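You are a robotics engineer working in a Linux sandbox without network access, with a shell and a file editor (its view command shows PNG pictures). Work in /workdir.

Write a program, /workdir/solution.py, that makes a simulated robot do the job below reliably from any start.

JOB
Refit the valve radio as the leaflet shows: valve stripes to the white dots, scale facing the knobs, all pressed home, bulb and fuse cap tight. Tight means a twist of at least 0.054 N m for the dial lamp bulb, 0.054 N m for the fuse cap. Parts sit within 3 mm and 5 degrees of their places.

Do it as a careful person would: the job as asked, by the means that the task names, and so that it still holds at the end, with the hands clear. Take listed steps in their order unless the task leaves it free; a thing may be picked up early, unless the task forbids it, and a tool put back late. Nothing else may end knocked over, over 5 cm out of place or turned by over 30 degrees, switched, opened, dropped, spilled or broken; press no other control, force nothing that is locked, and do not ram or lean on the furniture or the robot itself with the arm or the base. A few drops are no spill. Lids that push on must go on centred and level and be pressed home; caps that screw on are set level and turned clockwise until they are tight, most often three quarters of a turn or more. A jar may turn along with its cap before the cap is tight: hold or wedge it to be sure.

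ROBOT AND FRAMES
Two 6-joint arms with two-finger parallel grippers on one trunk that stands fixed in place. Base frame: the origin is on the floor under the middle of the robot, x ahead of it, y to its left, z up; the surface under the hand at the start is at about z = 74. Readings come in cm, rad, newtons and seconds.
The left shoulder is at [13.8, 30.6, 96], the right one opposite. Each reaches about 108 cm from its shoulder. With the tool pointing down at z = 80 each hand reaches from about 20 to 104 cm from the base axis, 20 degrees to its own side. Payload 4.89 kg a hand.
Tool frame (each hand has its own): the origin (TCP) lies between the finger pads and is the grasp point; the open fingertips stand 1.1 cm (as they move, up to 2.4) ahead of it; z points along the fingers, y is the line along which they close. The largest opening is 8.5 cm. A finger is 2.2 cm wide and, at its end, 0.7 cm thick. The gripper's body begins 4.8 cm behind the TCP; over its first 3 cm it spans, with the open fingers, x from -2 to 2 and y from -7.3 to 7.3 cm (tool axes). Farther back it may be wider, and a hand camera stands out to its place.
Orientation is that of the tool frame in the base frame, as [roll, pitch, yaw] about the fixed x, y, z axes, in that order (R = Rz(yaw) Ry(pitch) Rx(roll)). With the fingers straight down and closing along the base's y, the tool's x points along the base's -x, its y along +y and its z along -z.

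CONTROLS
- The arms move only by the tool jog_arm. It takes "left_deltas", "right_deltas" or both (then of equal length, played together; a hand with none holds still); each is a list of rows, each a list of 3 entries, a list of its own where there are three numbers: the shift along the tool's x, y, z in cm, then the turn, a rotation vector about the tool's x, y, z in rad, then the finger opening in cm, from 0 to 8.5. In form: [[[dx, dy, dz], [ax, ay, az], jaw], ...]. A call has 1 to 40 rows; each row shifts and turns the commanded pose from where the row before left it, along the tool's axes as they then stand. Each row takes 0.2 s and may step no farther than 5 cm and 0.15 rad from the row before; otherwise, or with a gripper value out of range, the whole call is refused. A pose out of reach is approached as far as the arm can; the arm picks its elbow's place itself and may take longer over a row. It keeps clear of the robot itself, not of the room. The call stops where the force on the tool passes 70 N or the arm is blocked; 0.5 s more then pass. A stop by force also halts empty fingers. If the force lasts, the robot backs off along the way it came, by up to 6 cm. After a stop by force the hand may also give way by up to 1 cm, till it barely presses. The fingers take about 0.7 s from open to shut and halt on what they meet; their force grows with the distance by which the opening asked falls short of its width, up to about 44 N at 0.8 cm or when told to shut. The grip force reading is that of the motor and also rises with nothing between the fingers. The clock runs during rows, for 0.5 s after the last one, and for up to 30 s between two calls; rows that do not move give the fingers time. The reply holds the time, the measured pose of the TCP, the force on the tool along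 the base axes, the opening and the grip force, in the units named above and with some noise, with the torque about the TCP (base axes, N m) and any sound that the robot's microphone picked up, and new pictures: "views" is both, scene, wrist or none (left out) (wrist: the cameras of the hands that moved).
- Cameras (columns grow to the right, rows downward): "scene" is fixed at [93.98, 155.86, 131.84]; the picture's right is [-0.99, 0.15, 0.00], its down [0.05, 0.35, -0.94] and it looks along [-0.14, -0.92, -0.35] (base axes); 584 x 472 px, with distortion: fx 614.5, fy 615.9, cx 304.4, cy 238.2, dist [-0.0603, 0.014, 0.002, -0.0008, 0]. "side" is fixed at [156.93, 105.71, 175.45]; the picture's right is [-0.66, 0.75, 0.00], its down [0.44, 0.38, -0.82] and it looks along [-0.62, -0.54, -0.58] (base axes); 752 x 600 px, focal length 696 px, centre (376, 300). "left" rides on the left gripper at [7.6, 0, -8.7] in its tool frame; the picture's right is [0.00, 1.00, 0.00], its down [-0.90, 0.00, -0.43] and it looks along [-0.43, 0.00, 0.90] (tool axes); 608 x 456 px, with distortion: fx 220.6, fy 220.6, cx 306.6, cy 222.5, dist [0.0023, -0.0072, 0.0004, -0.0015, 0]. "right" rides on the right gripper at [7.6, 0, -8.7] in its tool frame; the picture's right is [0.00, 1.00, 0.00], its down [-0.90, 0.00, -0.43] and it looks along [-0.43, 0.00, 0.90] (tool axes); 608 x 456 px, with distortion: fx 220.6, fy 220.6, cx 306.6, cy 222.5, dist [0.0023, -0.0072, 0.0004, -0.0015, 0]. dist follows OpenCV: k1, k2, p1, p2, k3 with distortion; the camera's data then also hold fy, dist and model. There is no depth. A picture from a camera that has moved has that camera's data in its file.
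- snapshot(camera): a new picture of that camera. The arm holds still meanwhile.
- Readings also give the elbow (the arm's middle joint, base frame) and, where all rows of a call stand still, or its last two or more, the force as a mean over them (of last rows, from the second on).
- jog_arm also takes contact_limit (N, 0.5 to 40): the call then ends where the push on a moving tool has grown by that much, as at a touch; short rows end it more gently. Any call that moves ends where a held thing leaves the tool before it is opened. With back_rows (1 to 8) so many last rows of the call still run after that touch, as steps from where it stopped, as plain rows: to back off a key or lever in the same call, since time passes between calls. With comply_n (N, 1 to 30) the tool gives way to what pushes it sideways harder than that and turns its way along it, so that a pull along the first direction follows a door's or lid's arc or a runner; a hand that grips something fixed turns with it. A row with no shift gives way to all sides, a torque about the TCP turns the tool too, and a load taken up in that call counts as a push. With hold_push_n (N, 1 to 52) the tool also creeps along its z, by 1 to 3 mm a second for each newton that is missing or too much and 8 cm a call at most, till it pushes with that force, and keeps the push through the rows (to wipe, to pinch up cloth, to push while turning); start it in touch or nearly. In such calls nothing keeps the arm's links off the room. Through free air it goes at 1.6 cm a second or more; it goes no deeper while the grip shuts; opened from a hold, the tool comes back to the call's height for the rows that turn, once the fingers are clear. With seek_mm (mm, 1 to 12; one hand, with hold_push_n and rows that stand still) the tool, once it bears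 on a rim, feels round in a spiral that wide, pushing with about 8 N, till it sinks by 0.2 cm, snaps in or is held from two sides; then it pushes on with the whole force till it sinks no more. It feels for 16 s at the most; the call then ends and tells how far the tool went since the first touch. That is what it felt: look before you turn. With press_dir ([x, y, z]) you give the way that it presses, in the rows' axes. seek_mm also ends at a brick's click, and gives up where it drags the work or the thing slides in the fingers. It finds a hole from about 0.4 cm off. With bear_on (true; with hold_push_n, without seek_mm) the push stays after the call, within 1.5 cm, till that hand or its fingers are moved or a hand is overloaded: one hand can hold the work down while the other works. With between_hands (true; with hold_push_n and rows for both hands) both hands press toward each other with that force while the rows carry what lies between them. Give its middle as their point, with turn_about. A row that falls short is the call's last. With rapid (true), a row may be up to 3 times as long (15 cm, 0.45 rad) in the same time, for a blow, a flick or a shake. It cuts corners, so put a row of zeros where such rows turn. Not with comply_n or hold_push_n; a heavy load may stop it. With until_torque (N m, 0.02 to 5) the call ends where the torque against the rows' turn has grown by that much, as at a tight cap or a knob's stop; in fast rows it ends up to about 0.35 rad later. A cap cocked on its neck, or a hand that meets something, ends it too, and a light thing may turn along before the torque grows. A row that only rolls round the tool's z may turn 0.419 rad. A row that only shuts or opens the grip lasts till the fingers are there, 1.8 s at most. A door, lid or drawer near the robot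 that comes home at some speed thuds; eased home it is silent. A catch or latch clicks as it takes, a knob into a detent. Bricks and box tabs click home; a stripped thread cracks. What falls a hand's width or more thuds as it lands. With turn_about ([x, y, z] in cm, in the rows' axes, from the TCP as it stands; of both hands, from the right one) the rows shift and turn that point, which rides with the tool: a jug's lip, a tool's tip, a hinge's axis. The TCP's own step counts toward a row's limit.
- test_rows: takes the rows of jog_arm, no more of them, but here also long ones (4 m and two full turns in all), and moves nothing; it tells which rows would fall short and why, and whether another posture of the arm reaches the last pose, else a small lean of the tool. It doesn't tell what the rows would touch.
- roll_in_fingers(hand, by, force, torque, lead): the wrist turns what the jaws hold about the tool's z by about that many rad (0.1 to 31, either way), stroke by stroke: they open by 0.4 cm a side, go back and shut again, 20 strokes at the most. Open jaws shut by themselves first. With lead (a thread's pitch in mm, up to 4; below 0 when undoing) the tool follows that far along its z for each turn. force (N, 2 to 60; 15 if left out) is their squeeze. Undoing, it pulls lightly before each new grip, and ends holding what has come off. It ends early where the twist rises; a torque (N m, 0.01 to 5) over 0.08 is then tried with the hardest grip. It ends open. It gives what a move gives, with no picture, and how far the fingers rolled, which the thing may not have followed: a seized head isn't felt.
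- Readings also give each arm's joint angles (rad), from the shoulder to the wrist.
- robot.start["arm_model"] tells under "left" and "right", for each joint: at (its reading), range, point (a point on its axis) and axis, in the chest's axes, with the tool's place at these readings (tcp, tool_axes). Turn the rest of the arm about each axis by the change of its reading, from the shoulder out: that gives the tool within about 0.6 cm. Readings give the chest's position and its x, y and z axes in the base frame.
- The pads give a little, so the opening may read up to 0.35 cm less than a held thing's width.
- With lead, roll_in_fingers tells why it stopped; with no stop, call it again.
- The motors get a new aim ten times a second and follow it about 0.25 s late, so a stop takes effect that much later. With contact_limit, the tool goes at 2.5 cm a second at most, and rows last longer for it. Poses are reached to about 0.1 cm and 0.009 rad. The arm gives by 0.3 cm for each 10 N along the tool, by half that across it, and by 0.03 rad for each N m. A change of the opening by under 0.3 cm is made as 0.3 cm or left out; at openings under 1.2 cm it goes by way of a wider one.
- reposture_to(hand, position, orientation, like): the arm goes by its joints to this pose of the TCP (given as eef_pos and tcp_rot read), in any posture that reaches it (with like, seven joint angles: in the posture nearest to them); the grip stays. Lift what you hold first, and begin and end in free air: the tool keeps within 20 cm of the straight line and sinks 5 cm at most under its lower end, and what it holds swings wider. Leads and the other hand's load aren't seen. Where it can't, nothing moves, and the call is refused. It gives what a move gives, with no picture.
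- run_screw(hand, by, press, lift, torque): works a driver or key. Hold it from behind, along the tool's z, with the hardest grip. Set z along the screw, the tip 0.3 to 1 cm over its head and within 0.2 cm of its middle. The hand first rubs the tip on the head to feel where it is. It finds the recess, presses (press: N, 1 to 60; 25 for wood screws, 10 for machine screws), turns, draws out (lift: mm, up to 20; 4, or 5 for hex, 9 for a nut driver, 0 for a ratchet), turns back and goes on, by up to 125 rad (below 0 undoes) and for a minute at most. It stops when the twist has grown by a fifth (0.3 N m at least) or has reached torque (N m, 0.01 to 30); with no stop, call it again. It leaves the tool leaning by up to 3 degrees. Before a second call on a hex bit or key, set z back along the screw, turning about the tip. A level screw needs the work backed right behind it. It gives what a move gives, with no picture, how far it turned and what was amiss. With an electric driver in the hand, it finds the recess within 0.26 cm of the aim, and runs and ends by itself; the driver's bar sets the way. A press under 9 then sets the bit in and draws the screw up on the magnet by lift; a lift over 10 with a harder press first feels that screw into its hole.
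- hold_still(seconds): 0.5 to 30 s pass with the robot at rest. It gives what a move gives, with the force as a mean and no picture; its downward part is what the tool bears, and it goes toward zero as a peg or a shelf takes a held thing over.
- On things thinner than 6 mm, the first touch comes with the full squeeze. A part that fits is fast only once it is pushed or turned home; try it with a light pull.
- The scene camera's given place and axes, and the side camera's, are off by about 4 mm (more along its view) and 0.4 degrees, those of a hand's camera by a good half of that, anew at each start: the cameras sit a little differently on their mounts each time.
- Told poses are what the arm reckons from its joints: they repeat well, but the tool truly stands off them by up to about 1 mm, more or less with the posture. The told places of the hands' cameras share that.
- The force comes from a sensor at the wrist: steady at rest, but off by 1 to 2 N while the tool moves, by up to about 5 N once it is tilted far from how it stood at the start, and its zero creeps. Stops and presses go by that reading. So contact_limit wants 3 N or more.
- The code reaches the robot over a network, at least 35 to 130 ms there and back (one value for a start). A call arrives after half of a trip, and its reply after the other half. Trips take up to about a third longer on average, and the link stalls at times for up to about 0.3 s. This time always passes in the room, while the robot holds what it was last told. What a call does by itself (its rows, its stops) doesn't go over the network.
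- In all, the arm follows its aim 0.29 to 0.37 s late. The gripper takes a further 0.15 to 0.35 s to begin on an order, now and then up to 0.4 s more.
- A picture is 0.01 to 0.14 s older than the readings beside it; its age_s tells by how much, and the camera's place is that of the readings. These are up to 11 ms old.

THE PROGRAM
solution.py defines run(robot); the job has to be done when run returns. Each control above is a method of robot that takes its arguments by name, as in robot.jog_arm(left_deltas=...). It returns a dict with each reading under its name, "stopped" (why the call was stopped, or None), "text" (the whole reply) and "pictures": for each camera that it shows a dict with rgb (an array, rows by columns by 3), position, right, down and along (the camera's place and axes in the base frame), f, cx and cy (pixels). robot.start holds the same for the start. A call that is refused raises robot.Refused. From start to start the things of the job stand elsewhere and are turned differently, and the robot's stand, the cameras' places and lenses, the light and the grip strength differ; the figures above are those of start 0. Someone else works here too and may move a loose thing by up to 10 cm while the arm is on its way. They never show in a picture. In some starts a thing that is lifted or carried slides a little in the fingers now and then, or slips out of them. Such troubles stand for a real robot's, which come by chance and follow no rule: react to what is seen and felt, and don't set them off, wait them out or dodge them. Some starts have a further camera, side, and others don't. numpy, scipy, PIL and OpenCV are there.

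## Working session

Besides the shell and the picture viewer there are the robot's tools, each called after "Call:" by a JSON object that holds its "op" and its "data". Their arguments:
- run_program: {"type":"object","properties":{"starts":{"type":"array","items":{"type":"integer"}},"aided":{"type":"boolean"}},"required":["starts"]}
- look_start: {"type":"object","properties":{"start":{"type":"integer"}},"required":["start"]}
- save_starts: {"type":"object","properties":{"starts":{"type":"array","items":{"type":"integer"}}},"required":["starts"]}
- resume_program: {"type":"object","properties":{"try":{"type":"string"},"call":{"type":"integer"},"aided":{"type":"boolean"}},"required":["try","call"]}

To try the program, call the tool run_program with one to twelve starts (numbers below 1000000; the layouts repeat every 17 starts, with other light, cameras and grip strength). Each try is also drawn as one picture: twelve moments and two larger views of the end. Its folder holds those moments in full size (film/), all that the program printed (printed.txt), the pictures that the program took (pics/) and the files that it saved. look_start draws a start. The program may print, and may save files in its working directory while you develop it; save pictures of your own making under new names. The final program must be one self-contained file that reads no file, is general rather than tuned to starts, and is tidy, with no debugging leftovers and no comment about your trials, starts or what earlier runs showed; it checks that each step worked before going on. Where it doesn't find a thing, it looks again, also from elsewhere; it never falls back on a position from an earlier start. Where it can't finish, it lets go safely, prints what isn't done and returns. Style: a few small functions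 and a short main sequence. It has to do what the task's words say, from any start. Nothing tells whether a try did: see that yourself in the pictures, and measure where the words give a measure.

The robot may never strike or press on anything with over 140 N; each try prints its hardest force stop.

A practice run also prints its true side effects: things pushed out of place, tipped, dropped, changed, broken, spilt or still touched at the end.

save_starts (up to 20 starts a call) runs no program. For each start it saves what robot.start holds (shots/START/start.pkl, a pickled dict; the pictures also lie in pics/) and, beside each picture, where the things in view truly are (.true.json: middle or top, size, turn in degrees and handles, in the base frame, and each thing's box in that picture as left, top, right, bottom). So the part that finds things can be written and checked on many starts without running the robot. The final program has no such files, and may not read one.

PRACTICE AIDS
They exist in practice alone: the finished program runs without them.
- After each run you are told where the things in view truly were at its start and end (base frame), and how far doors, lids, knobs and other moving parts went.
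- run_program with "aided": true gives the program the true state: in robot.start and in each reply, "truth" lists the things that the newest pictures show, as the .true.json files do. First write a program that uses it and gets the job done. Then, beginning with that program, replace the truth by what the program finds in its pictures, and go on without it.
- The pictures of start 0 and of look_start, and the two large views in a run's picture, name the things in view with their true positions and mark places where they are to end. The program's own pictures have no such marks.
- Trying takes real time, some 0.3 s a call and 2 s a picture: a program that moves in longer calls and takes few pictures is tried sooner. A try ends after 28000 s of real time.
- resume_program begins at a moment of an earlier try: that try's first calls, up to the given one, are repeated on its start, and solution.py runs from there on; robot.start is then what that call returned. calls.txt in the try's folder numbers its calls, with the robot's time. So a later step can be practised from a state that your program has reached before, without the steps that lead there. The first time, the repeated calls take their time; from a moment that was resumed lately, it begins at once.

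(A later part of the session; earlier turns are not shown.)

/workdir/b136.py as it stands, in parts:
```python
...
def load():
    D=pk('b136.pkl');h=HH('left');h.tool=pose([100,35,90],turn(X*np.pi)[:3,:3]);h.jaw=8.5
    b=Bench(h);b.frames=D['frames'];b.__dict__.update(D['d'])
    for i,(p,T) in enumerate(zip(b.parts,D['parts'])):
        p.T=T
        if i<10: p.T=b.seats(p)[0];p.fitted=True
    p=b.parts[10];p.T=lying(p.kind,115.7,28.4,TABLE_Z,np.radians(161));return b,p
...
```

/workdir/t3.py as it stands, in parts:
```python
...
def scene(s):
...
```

```bash
cd /workdir && cat x_drop.py; cat dbg.py | cut -c1-260
```

```text
_travel0=travel;_dropped=set()
def travel(bench,goal):
    start=int(os.getcwd().split('start')[-1].split('_')[0]);i=bench.parts.index(bench.load) if bench.load else -1
    if i not in OPT['drop'].get(start,()) or i in _dropped: return _travel0(bench,goal)
    _dropped.add(i);rng=np.random.default_rng(start*100+i);hand=bench.hand;play=Hand.play
    def cut(self,poses,**k):
        poses=[T for A,B in zip([self.tool]+poses,poses) for T in between(A,B,4.9,.148)]
        n=int(rng.uniform(.1,.7)*len(poses));poses=(poses+poses[-1:]*4)[:n+4][:40]
        rows=self.rows(poses)
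        for r in rows[-4:]: r[2]=bench.grasp.width+1.0
        self.order('jog_arm',**{self.name+'_deltas':rows});return True
    Hand.play=cut
    try: _travel0(bench,goal)
    finally: Hand.play=play
    hand.grip(0);_log('DROP',bench.load.name,hand.tool[:3,3]);raise Trouble('dropped')
# ---- development logging (not part of the final program)
import pickle,time,os,traceback,copy,io
np.set_printoptions(precision=2,suppress=True,linewidth=220)
def _off(r): return type(r).__name__=='Replay'
class _Rec:
    def __init__(s,robot,n=0):
        s.r,s.n,s.t,s.truth=robot,n,robot.start['time'],{}
        s.start,s.Refused=robot.start,robot.Refused
        s.f=open('log.pkl','wb') if not _off(robot) else None
        s.put('start',{},robot.start)
    def put(s,name,kw,d):
        s.t=d.get('time',s.t)
        if d.get('truth') and name in('snapshot','start'):
            s.truth.update({k:t for k,t in s.truth.items()});names=[t['name'] for t in d['truth']]
            for i,t in enumerate(d['truth']): s.truth[t['name']+str(names[:i].count(t['name']))]=t
        s.last=d
        if s.f:
            e=dict(d);e['pictures']={k:dict(p,rgb=cv2.imencode('.png',np.ascontiguousarray(p['rgb']))[1].tobytes()) for k,p in (d.get('pictures') or {}).items()}
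            pickle.dump((s.n,name,kw,e),s.f);s.f.flush()
    def __getattr__(s,name):
        def call(**kw):
            if s.t>OPT.get('until',1e9)+200: raise SystemError('out of time')
            d=getattr(s.r,name)(**kw);s.n+=1;s.put(name,kw,d)
            x=[l for l in d.get('text','').split('\n') if l.startswith('heard')]
            if x: _log('   ',*x)
            return d
        return call
_R=None;_depth=[0];_LOG=None
def _log(*a):
    global _LOG
    line='%4d %4.0fs c%3.0f '%(_R.n,_R.t,time.process_time())+'  '*_depth[0]+' '.join(map(str,a))
    if _off(_R.r): __import__("sys").stdout.write(line+"\n")
    else:
        _LOG=_LOG or open('log.txt','w');_LOG.write(line+'\n');_LOG.flush()
def _p(T):
    if T is None: return 'None'
    return '(%.2f %.2f %.2f %s)'%(*T[:3,3],('up yaw%.0f tilt%.1f'%(np.degrees(yaw_of(T)),np.degrees(np.arccos(min(1,T[2,2]))))) if T[2,2]>.9 else 'ax%.0f el%.0f'%(np.degrees(np.arctan2(T[1,2],T[0,2])),np.degrees(np.arcsin(T[2,2]))))
def _g(m):
    if m is None: return 'None'
    return 'tilt%.0f z%.1f x%.1f w%.2f sl%.1f c%.1f goal%s'%(np.degrees(np.arccos(np.clip(-m.hold[2,2],-1,1))),m.hold[2,3],np.hypot(*m.hold[:2,3]),m.width,m.slack,m.cost,_p(m.goal))
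def _wrap(name,before=None,after=None):
    f=globals().get(name) if '.' not in name else getattr(globals()[name.split('.')[0]],name.split('.')[1])
    if f is None: return
    def g(*a,**k):
        if before: _log(name,before(*a,**k))
        _depth[0]+=bool(before)
        try: r=f(*a,**k)
        except Trouble as e:
            if not getattr(e,'seen',0): _log('!!',name,e);e.seen=1
            raise
        finally: _depth[0]-=bool(before)
        if after: _log(name+' ->',after(r,*a,**k))
        return r
    if '.' in name: setattr(globals()[name.split('.')[0]],name.split('.')[1],g)
    else: globals()[name]=g
def _err(part):
    "nearest truth item of that name"
    if part.T is None: return ''
    key={'plug':'plug','fuse':'mains','bulb':'#','fuse cap':'#'}.get(part.name,part.name)
    c=[t for n,t in _R.truth.items() if key in n and 'centre' in t]
    if not c: return ''
    t=min(c,key=lambda t:np.linalg.norm(part.middle-t['centre']))
    return 'err%s tyaw%s ttilt%s'%(part.middle-t['centre'],t.get('yaw'),t.get('tilt'))
def _dump(bench,tag):
    if _off(_R.r) and not os.environ.get('DUMP'): return
    r=bench.hand.robot;bench.hand.robot=None;rep=bench.hand.reply;bench.hand.reply=None
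    d=dict(n=_R.n,hand=dict(bench.hand.__dict__),parts=[dict(p.__dict__,cleared=()) for p in bench.parts],rest={k:v for k,v in bench.__dict__.items() if k not in('hand','parts','load','grasp','gripped')})
    d['truth']=_R.truth
    if bench.load: d['load']=bench.parts.index(bench.load),dict(bench.grasp.__dict__)
    pickle.dump(d,open(f'{OPT.get("dir",".")}/state_{tag}.pkl','wb'));bench.hand.robot,bench.hand.reply=r,rep
def _restore(robot,f):
    d=pickle.load(open(f,'rb'));hand=Hand.__new__(Hand);hand.__dict__.update(d['hand']);hand.robot=robot
    if not _off(robot.r): hand.read(robot.start)
    bench=Bench(hand);bench.__dict__.update(d['rest'])
    for p,q in zip(bench.parts,d['parts']):
        for k in q:
            if k not in('place','home','depth','free','touch','pressed'): setattr(p,k,q[k])
    if 'load' in d: bench.load,bench.grasp=bench.parts[d['load'][0]],Grasp(**d['load'][1])
    robot.truth=d.get('truth',robot.truth);robot.n=d['n'];return bench
exec(open('/workdir/dbg_wraps.py').read())
_run=run
class _GiveUp(BaseException): pass
_troubles=[0];_recover=recover
def recover(*a,**k):
    _troubles[0]+=1
    try: _recover(*a,**k)
    finally:
        if _troubles[0]>=OPT.get('troubles',99): raise _GiveUp()
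def run(robot):
    global _R
    _R=_Rec(robot)
    if not _off(robot): open('opt.txt','w').write(repr(OPT))
    try:
        if 'state' in OPT or 'only' in OPT or 'upto' in OPT:
            if 'state' in OPT: bench=_restore(_R,OPT['state'].replace('/workdir/','') if _off(robot) else OPT['state'])
            else:
                bench=overview([Hand(_R,'left'),Hand(_R,'right')]);calibrate(bench);survey(bench)
            only=OPT.get('only',range(OPT.get('upto',19)))
            if isinstance(only,dict): only=only.get(int((OPT.get('dir') or os.getcwd()).split('start')[-1].split('_')[0]),range(19))
            failed=[]
            for i,part in enumerate(bench.parts):
                if not part.fitted and i in only:
                    _troubles[0]=0
                    try:
                        if _R.t>OPT.get('until',1e9): raise Trouble('late')
                        fit(bench,part)
                    except (Trouble,_GiveUp) as e: failed.append(part.name);_log('GAVE UP',part.name,e)
            print('failed',failed)
            withdraw(bench)
            _dump(bench,'end')
            if 'collect' in OPT: _collect(bench)
        else: _run(_R)
    except Exception: 
        print(traceback.format_exc()[-300:]);_log(traceback.format_exc())
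    print('calls',_R.n,'time',_R.t,'cpu',round(time.process_time()))
def _collect(bench):
    names={'aerial':'aerial','coil can':'coil','capacitor':'capac','detector':'detector','output':'output','rectifier':'rectifier','mixer':'mixer','amplifier':'amplifier','plug':'plug','fuse':'mains'}
    pts=[(np.array(t['centre'],float),t['tilt']<30) for t in _R.start['truth'] if any(k in t['name'] for k in names.values())]
    pts+=[(p.middle,is_upright(p.T)) for p in (bench.parts[5],bench.parts[11],bench.parts[15],bench.parts[16]) if p.T is not None]
    for p in bench.parts:
        if p.T is not None and np.linalg.norm(p.middle-bench.frames['deck'][:3,3])>55: p.T=None
    for m,up in pts:
        side=unit((shoulder(bench.hand.side)-m)*(1,1,0))
        try: look_at(bench,m,Z*15+11*side if up else Z*18)
        except Trouble as e: _log('no look',m)
```

```bash
cd /workdir && cat src/65_looking.py; sed -n '/^class Bench/,$p' src/60_bench.py | sed -n '120,$p'
```

```text
# ---------------------------------------------------------------- getting about and looking

def swing(side, A, B, step=4.5):
    """Poses from A (left out) to B with all joints turning evenly."""
    start, end = backward(side, np.array([A, B]))[0]
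    along = lambda count: list(forward(side, np.linspace(start, end, count + 1))[0])
    rough = along(12)
    distance, angle = np.max([gap(P, Q) for P, Q in zip(rough, rough[1:])], 0)
    return along(int(12.5 * max(distance / step, angle * 32 / step)) + 1)[1:-1] + [B]


def raised(side, T, height):
    """T lifted to at least this height, and drawn toward the shoulder as far as the arm's reach demands."""
    inward = unit((shoulder(side) - T[:3, 3]) * (1, 1, 0))
    rise = max(0, height - T[2, 3])
    poses = np.array([shift(*rise * (Z + slope * inward)) @ T for slope in (0, 0.15, 0.3, 0.5, 0.8, 1.2, 2.0)])
    return poses[backward(side, poses)[1].argmax()]


def travel(bench, goal):
    """Moves the hand to the goal by the lowest way that leaves it and its load some room, or by the roomiest."""
    hand, solids, ways = bench.hand, bench.solids(), []
    balls = gripper_balls(hand.opening if bench.load else hand.jaw)
    if bench.load:
        balls = np.r_[balls, part_balls(bench.load.kind, inverse(bench.grasp.hold))]
    near = bench.load or gap(hand.tool, goal)[0] < 3
    for height in (0, 86, 90, 94, 98, 103, 110, 118) if near else (TALL + 2, 91, 94, 98, 103, 110, 118):
        A, B = raised(hand.side, hand.tool, height), raised(hand.side, goal, height)
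        legs = lambda step: [between(hand.tool, A, step), swing(hand.side, A, B, step), between(B, goal, step)]
        path = np.array([hand.tool] + sum(legs(1.5), []))
        room = np.minimum(clearance(solids, path, balls), arm_clearance(solids, hand.side, path))
        run = 0.2 * np.r_[0, np.cumsum(np.linalg.norm(np.diff(path[:, :2, 3], axis=0), axis=1))]
        lack = (np.minimum(1.2, np.minimum(room[0] + run, room[-1] + run[-1] - run) - 0.15) - room).max()
        if lack <= 0 or room.min() > 0:
            ways.append((lack, [T for leg in legs(4.5) for T in leg + leg[-1:] * (len(leg) > 1)]))
        if lack <= 0:
            break
    if not ways:
        raise OutOfReach("there is no clear way for the arm")
    if not hand.play(min(ways, key=lambda way: way[0])[1]):
        raise Trouble(f"the arm was stopped on its way ({hand.stopped})")


def look_at(bench, point, offset):
    """Takes a picture of the point from about point + offset."""
    hand, eye = bench.hand, point + offset
    outward = unit((eye - shoulder(hand.side)) * (1, 1, 0))
    choices = list(itertools.product((0, 2, 4, 7, 11, 16, 22), (0, 2, 5, 9), np.radians((0, 20, 35, 50)), compass(12)))
    tools = np.array([shift(*eye - back * outward + up * Z) @ turn(np.cross(outward, Z) * tilt) @ turn(Z * yaw)
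                      for back, up, tilt, yaw in choices]) @ turn(X * np.pi) @ shift(*-CAMERA[:3, 3])
    x, y, z = (inverse(tools @ CAMERA) @ np.r_[point, 1])[:, :3].T
    joints = backward(hand.side, np.r_[tools, [hand.tool]])[0]
    costs = (np.array([back + 0.7 * up for back, up, _, _ in choices]) + 5 * np.hypot(x / z, y / z + 0.25)
             + 1.2 * abs(joints[:-1] - joints[-1]).max(1))
    in_picture = (abs(x) < 0.6 * z) & (y > -0.6 * z) & (y < 0.05 * z)
    usable = in_picture & (arm_clearance(bench.solids(), hand.side, tools) > 1.1)
    anything_loose = slab(shift(z=TALL - 1.5), 400, 400)
    usable[usable] = clearance(bench.solids() + [anything_loose], tools[usable], gripper_balls(8.5)) > 1.5
    if not usable.any():
        raise OutOfReach("the camera can't get there")
    hand.jaw = 8.5
    travel(bench, tools[np.flatnonzero(usable)[costs[usable].argmin()]])
    return hand.look()


def look_down(hand, x, y, facing=X):
    """Takes a picture from so high up that nothing on the bench is in the way."""
    goal = aimed((x, y, 116), -Z, -facing)
    hand.line(shift(z=max(0, 116 - hand.tool[2, 3])) @ hand.tool)
    hand.play(swing(hand.side, hand.tool, goal) + [goal])
    return hand.look()


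def find_radio(bench, hands):
    """Looks down with both hands till the deck, the rack and the tray are found; gives the pictures."""
    views = []
    for places in (((48, 32), (78, 36)), ((60, 60), (70, 15))):
        for hand in sorted(hands, key=lambda hand: abs(hand.tool[1, 3])):
            views += [look_down(hand, x, y * hand.side) for x, y in places]
            table = area(70, 30 * hand.side, 50, 60, 1.0) + TABLE_Z * Z
            hand.grey = 0.93 * bench_grey([view for view in views if view.hand is hand], table)
        if bench.find_fixtures(Chart(views, (70, 0), 85, 0.5), ("deck",)):
            bench.balance(views)
            if bench.find_fixtures(Chart(views, (70, 0), 85, 0.5), ("rack", "tray")):
                return views
    raise Trouble("the radio and its trays are not all in sight")


def overview(hands):
    """Finds the fixtures, and gives the bench with the arm that is nearer to the rack. The other arm is put aside."""
    bench = Bench(hands[0])
    views = find_radio(bench, hands)
    rack, middle = bench.frames["rack"][:3, 3], bench.frames["deck"][:3, 3]
    bench.hand, idle = sorted(hands, key=lambda hand: np.linalg.norm(rack - shoulder(hand.side)))
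    idle.play(swing(idle.side, idle.tool, aimed((28, 48 * idle.side, 115), -Z, -X)))
    views = [view for view in views if view.hand is bench.hand]
    for angles in ((0.9, -0.9), (1.8, -1.8)):
        views += [look_down(bench.hand, *middle[:2], heading(angle)) for angle in angles]
        bench.balance(views)
        if bench.find_fixtures(Chart(views, middle, 50, 0.5), ("leaflet",)):
            return bench
    raise Trouble("the leaflet is not in sight")


def calibrate(bench):
    """Finds how the camera sits on the hand, from three differently turned looks at the deck."""
    hand, deck, solids, views = bench.hand, bench.frames["deck"], bench.solids(), []
    inward = unit((shoulder(hand.side) - deck[:3, 3]) * (1, 1, 0))
    for yaw in (-1.7, 0, 1.7):
        tools = np.array([aimed(deck[:3, 3] + inward * back + Z * (13 + back), -Z, apply(turn(Z * yaw), inward))
                          for back in range(0, 20, 2)])
        room = np.minimum(clearance(solids, tools, gripper_balls(8.5)) - 1.2, arm_clearance(solids, hand.side, tools))
        travel(bench, tools[np.argmax(room > 1.2)])
        views.append(hand.look())
    mount = lambda n: shift(*n[3:6]) @ turn(n[6:9])
    place = lambda n, view: view.told @ inverse(mount(n)) @ inverse(view.told) @ nudged(deck, n)
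    slack = (1, 1, 0.3) + (0.3,) * 3 + (0.005,) * 3
    n, share = fit_edges(views, DECK_MARKS, place, slack, (14, 10, 7, 4, 2.5, 2, 2))
    if share < 0.7:
        raise Trouble("the deck does not show clearly enough to measure the camera by it")
    hand.mount, bench.frames["deck"] = mount(n), nudged(deck, n)


def survey(bench):
    """Looks all round the fixtures, each time from other places, and finds the loose parts."""
    aims = ([("tray", x, y) for x, y in ((13, -8), (13, 14), (-12, 18), (-4, -4), (-22, -16))]
            + [("rack", x, y * way) for x, way in ((26, 1), (9, -1), (-9, 1)) for y in (-15, 0, 15)])
    offset = (30, 24, 35)[bench.surveys % 3] * Z + min(bench.surveys, 1) * 5 * heading(2.4 * bench.surveys)
    views = []
    for name, x, y in aims:
        with contextlib.suppress(OutOfReach):
            views.append(look_at(bench, apply(bench.frames[name], (x, y + 2, 0)), offset))
    bench.balance(views)
    chart = Chart(views, bench.frames["deck"][:3, 3], 60, 1 / 3)
    if not bench.surveys and bench.find_fixtures(chart, ("rack", "tray", "spare")):
        bench.find_bystanders(chart)
    bench.surveys += 1
    loose = {part: part.T for part in bench.parts if not part.fitted and part is not bench.load}
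    bench.find_parts(list(loose), chart, 0.25)
    for part, T in loose.items():
        if part.T is None and T is not None and bench.has_room(part, T):
            part.T = T
    feet = [apply(T, patch(0, 0, *FIXTURES[name][3:])) for name, T in bench.frames.items()]
    feet += [part.middle for part in bench.parts if part.T is not None]
    bench.rim = cv2.convexHull(np.float32(np.vstack(feet)[:, :2]))


def find_stripe(bench, part, views):
    """Looks at a standing valve from the sides till its stripe shows."""
    side = -part.T[:3, 1] if part.roll_known else unit((shoulder(bench.hand.side) - part.middle) * (1, 1, 0))
    for angle in (0, 1.9, -1.9, np.pi):
        views.append(look_at(bench, part.middle, Z * 15 + 12 * apply(turn(Z * angle), side)))
        part.T = refit(views, part.kind, part.T, bench.solids(part))[0]
        roll = stripe_roll(views[2:], part.T, bench.solids(part))
        part.T, part.roll_known = part.T @ turn(Z * (roll or 0)), roll is not None
        if part.roll_known:
            return


def locate(bench, part):
    """Looks at the part from close by, and all round for it if it isn't there; gives the close pictures."""
    for _ in range(4):
        if part.T is None:
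            survey(bench)
            continue
        expected, middle = part.T, part.middle
        across = np.cross(Z, unit((middle - shoulder(bench.hand.side)) * (1, 1, 0)))
        views = [look_at(bench, middle, 20 * Z + side * across) for side in (-5.5, 5.5)]
        bench.track(views[1])
        least = max(0.3, 0.42 - 0.04 * bench.doubts(part.name, expected))
        bench.find_parts([part], Chart(views, middle, 16, 0.25), least)
        if part.T is not None and np.linalg.norm(part.middle - middle) < 2.5:
            return views
        bench.mirages.append((part.name, expected))
    raise Trouble("it does not show clearly")


def inspect(bench, part):
    """Finds the part's pose with its roll, and the poses of its neighbours; gives the pictures."""
    views = locate(bench, part)
    for other in bench.loose_parts(part):
        if np.linalg.norm(other.middle - part.middle) < 11:
            T, rating = best_fit(views, other.kind, other.T, bench.solids(other))
            other.T = T if rating > 0.45 and not is_upright(T) else other.T
    if part.kind.square or not part.kind.symmetry:
        part.roll_known = True
    elif is_upright(part.T) and part.kind.symmetry == 1:
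        find_stripe(bench, part, views)
    elif not is_upright(part.T):
        roll = pin_roll(views, part.kind, part.T) if part.kind.symmetry == 2 else None
        part.T, part.roll_known = part.T @ turn(Z * (roll or 0)), roll is not None
    return views


        points = plane_points(np.eye(4), chart.xs, chart.ys)
        taken = (chart.odds(TRAY_Z + 1, "wood") < 0.4) & self.covers("spare", points, -2.0)
        for contour in cv2.findContours(taken.astype(np.uint8), cv2.RETR_EXTERNAL, cv2.CHAIN_APPROX_NONE)[0]:
            if len(contour) > 8:
                middle, size, angle = cv2.minAreaRect(np.float32(points[contour[:, 0, 1], contour[:, 0, 0], :2]))
                T, (x, y) = flat(*middle, TRAY_Z, np.radians(angle)), np.array(size) / 2 + 0.3
                self.bystanders.append(block(T, (-x, x), (-y, y), (0, 6), 0.7 * min(x, y)))

    def track(self, view):
        """Brings the near fixtures' poses in line with a new picture."""
        solids = self.solids()
        if self.load:
            solids.append(body(self.load.kind, view.tool @ inverse(self.grasp.hold)))
        for name in set(self.frames) - {"leaflet"}:
            if self.covers(name, view.tool[:3, 3], 7):
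                marks, before = FIXTURES[name][1], self.frames[name]
                T, share = fit_flat([view], marks, before, (5, 3, 2, 2), solids, (0.1, 0.1, 0.004))
                if share > 0.5:
                    for part in self.parts:
                        if part.fitted and name == "deck":
                            part.T = T @ inverse(before) @ part.T
                    self.frames[name] = T

    def find_parts(self, parts, chart, least):
        """Looks for the parts where they are expected, and for the rest all over the chart."""
        before = {part: part.T for part in parts}
        for part in parts:
            part.T = None
        for guessing, limit in ((False, 0.45), (True, least)):
            missing = {part.name: part for part in sorted(parts, key=lambda part: part.fallen) if part.T is None}
            found = []
            for name, part in missing.items():
                expected = [(T, twin.rating) for twin, T in before.items() if twin.name == name and chart.holds(T)]
                poses = [T for T in self.stands(part) if chart.holds(T)] + [T for T, _ in expected]
                if guessing:
                    found += self.ratings(part, chart.views, self.more_poses(part, chart, poses), expected)
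                elif not part.fallen:
                    found += self.ratings(part, chart.views, poses, expected)
            self.share_out(parts, [find for find in found if find[0] > limit])
        for part, T in before.items():
            part.roll_known &= T is not None and part.T is not None and is_upright(T) and gap(T, part.T)[0] < 0.5
            if part.roll_known and not part.kind.square:
                part.T = part.T @ turn(Z * yaw_of(inverse(part.T) @ T))

    def share_out(self, parts, found):
        """Gives the finds to the parts that have no pose yet, the surest first."""
        for rating, name, T in sorted(found, key=lambda find: -find[0] * 0.7 ** self.doubts(*find[1:])):
            part = next((part for part in parts if part.name == name and part.T is None), None)
            if part and self.has_room(part, T):
                part.T, part.rating = T, rating

    def more_poses(self, part, chart, poses):
        """The poses, and guesses from the chart. A fallen part may also be upside down, or on a seat."""
        kind, has_room = part.kind, lambda T: self.has_room(part, T, 1.2)
        poses = poses + colour_guesses(chart, kind, self.floor, has_room)
        if part.fallen:
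            poses += outline_guesses(chart, kind, self.floor, has_room)
            poses += [upended(kind, T) for T in poses if kind.foot]
            seats = [self.seats(twin)[0] for twin in self.parts if twin.name == part.name and kind.top]
            poses += [T @ shift(z=z) for T in seats for z in (0, 0.4)]
        return poses

    def ratings(self, part, views, poses, expected):
        """(rating, name, refined pose) for each pose. Unusual poses count less, and expected ones more."""
        found = []
        for T in (T for T in poses if self.has_room(part, T, 1.2)):
            T, rating = best_fit(views, part.kind, T, self.around(part, T))
            if not any(gap(T, stand)[0] < 0.7 for stand in self.stands(part)):
                rating *= 0.95 if not is_upright(T) and self.floor(middle_of(part.kind, T)) == TABLE_Z else 0.8
            trust = max([0.2] + [trust for other, trust in expected
                                 if gap(T, other)[0] < 0.5 and T[:3, 2] @ other[:3, 2] > 0.98])
            found.append((min(1.0, rating * (1 + 0.8 * (trust - 0.2))), part.name, T))
        return found

    def doubts(self, name, T):
        """How often a close look did not bear out such a part there."""
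        return sum(name == other and gap(T, place)[0] < 3 for other, place in self.mirages)
```

```bash
cd /workdir && cmp solution.py bak/solution_038.py && cat src/[0-8]*.py | cmp - solution.py && echo same; ls runs/038_start139 | tr '\n' ' '; echo; grep -n "^import\|^from" solution.py; grep -n -i "start [0-9]\|trial\|debug\|TODO\|run [0-9]\|open(\|truth" solution.py; grep -c "print(" solution.py; python - <<'E' 2>&1 | tail -20
import cv2,glob,numpy as np,json,os
ims=[]
for s in range(137,148):
    fs=sorted(glob.glob(f'runs/038_start{s}/pics/*t.png'),key=lambda f:int(os.path.basename(f).split('_')[0]))
    im=cv2.imread(fs[-1]);im=(255*(im/255)**.75).astype('u1')[0:330,70:540];im=cv2.resize(im,(400,281),interpolation=cv2.INTER_AREA)
    cv2.putText(im,str(s),(3,16),0,.6,(0,255,255),2);ims.append(im)
ims.append(ims[0]*0)
cv2.imwrite('v/last038.png',np.vstack([np.hstack(ims[i:i+4]) for i in (0,4,8)]))
E
```

```text
same
calls.txt film film.png pics printed.txt solution.py 
7:import contextlib
8:import functools
9:import itertools
10:from dataclasses import dataclass, replace
12:import cv2
13:import numpy as np
14:from scipy.optimize import least_squares, minimize
15:from scipy.spatial.transform import Rotation
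3
```

View /workdir/runs/038_start139/film.png

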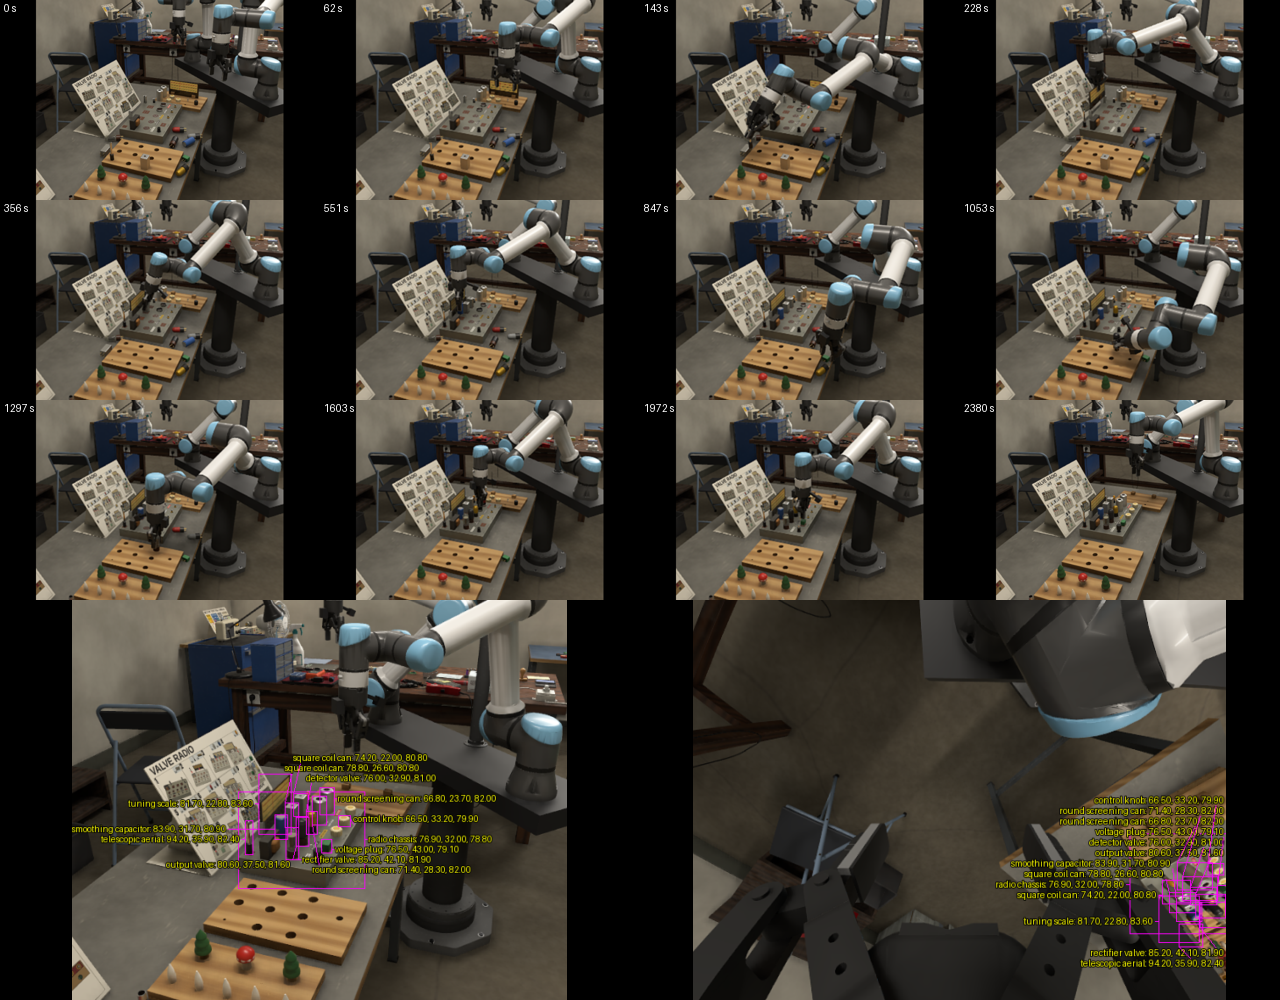

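View /workdir/v/last038.png

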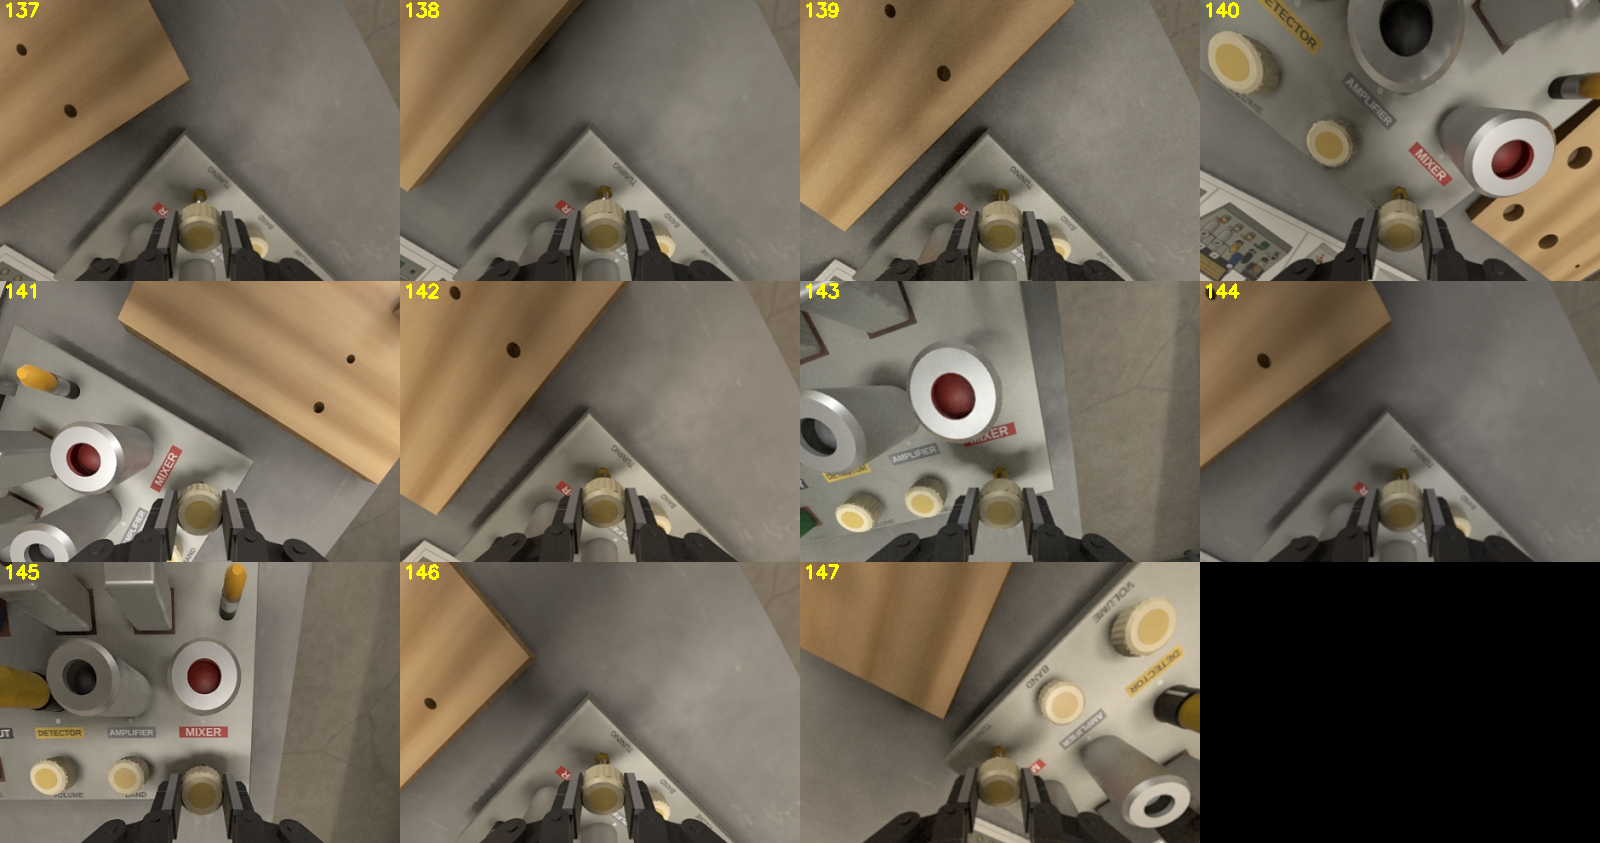

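```bash
cd /workdir && cmp runs/038_start139/solution.py solution.py && echo tested-file; python - <<'E' 2>&1 | tail -20
import cv2,glob,numpy as np,json,os
C={137:(73.3,28.5),138:(73.4,28.5),139:(76.9,32),140:(73.7,29.4),141:(72,-36.8),142:(73.3,28.5),143:(65,35.4),144:(73.3,28.5),145:(70,-32.9),146:(76.9,24.9),147:(70.5,24.3)}
ims=[]
for s,c in C.items():
    p=json.load(open(glob.glob(f'runs/038_start{s}/pics/*scene.json')[0]));d=np.array([*c,81])-p['position']
    u=int(p['cx']+p['f']*(d@p['right'])/(d@p['along']));v=int(p['cy']+p['f']*(d@p['down'])/(d@p['along']))
    im=cv2.imread(sorted(glob.glob(f'runs/038_start{s}/film/11_*.png'))[0])
    im=cv2.warpAffine(im,np.array([[1.,0,90-u],[0,1,65-v]]),(180,135));im=cv2.resize((255*(im/255)**.7).astype('u1'),(440,330),interpolation=cv2.INTER_CUBIC)
    cv2.putText(im,str(s),(3,16),0,.6,(0,255,255),2);ims.append(im)
ims.append(ims[0]*0)
cv2.imwrite('v/end038.png',np.vstack([np.hstack(ims[i:i+4]) for i in (0,4,8)]))
E
```

```text
tested-file
```

View /workdir/v/end038.png

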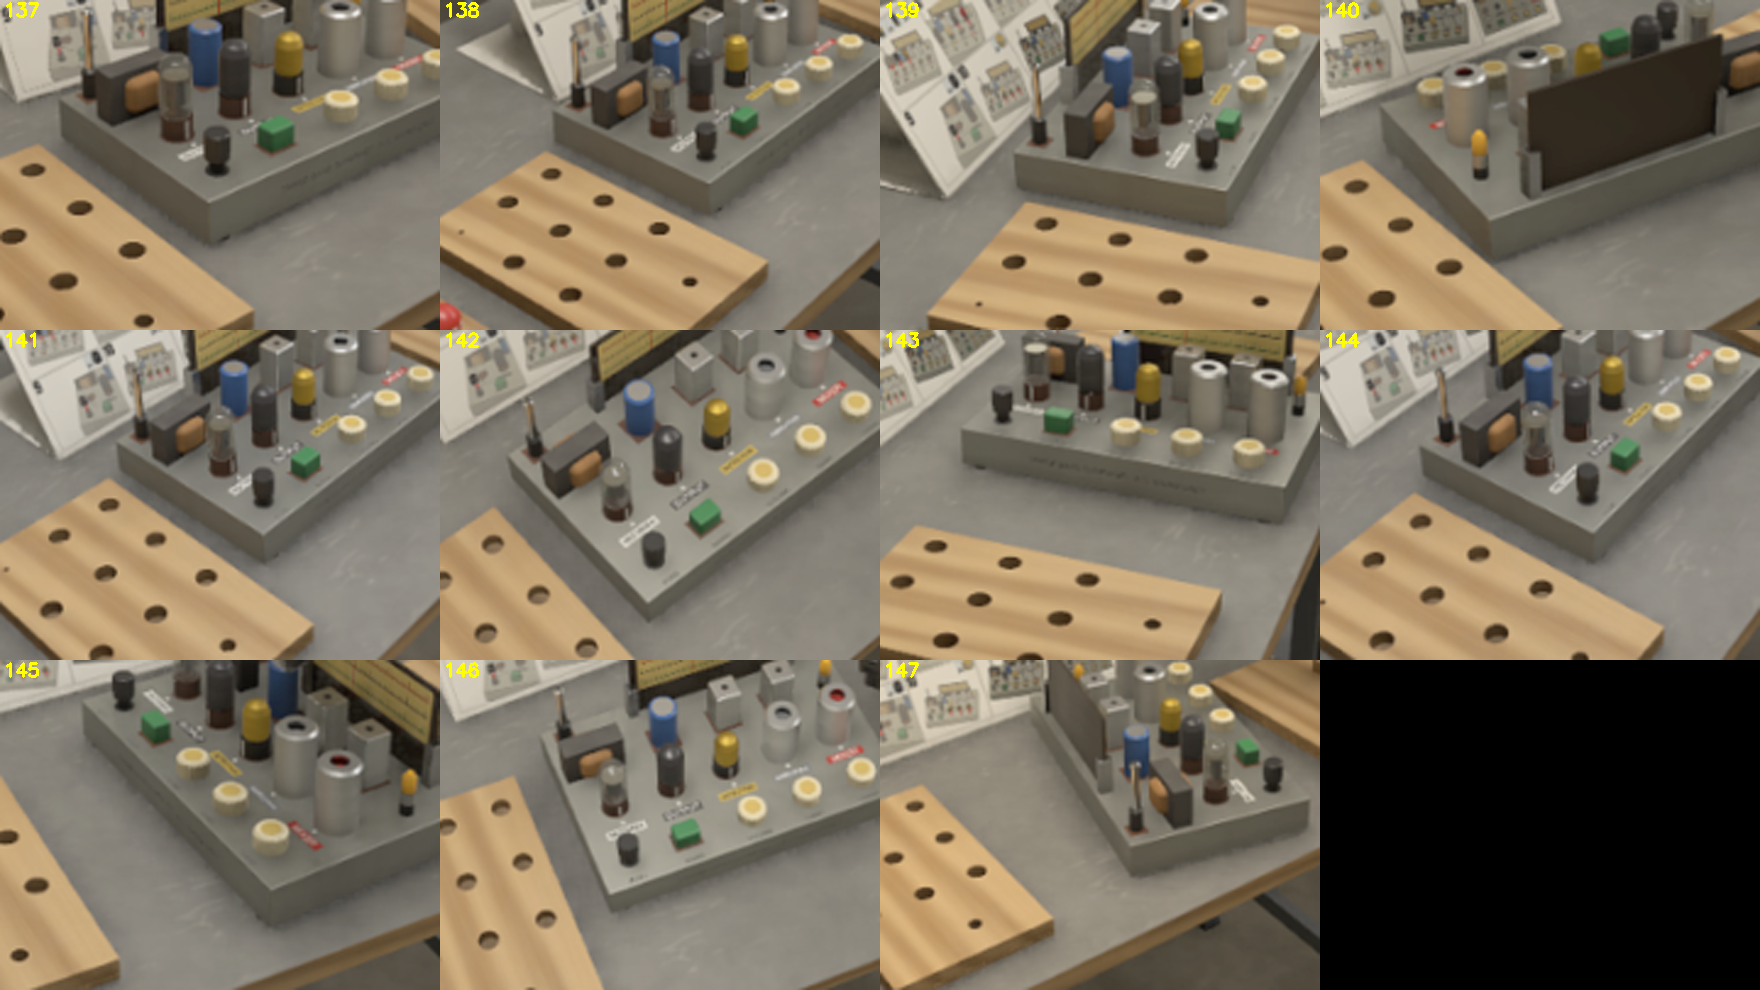

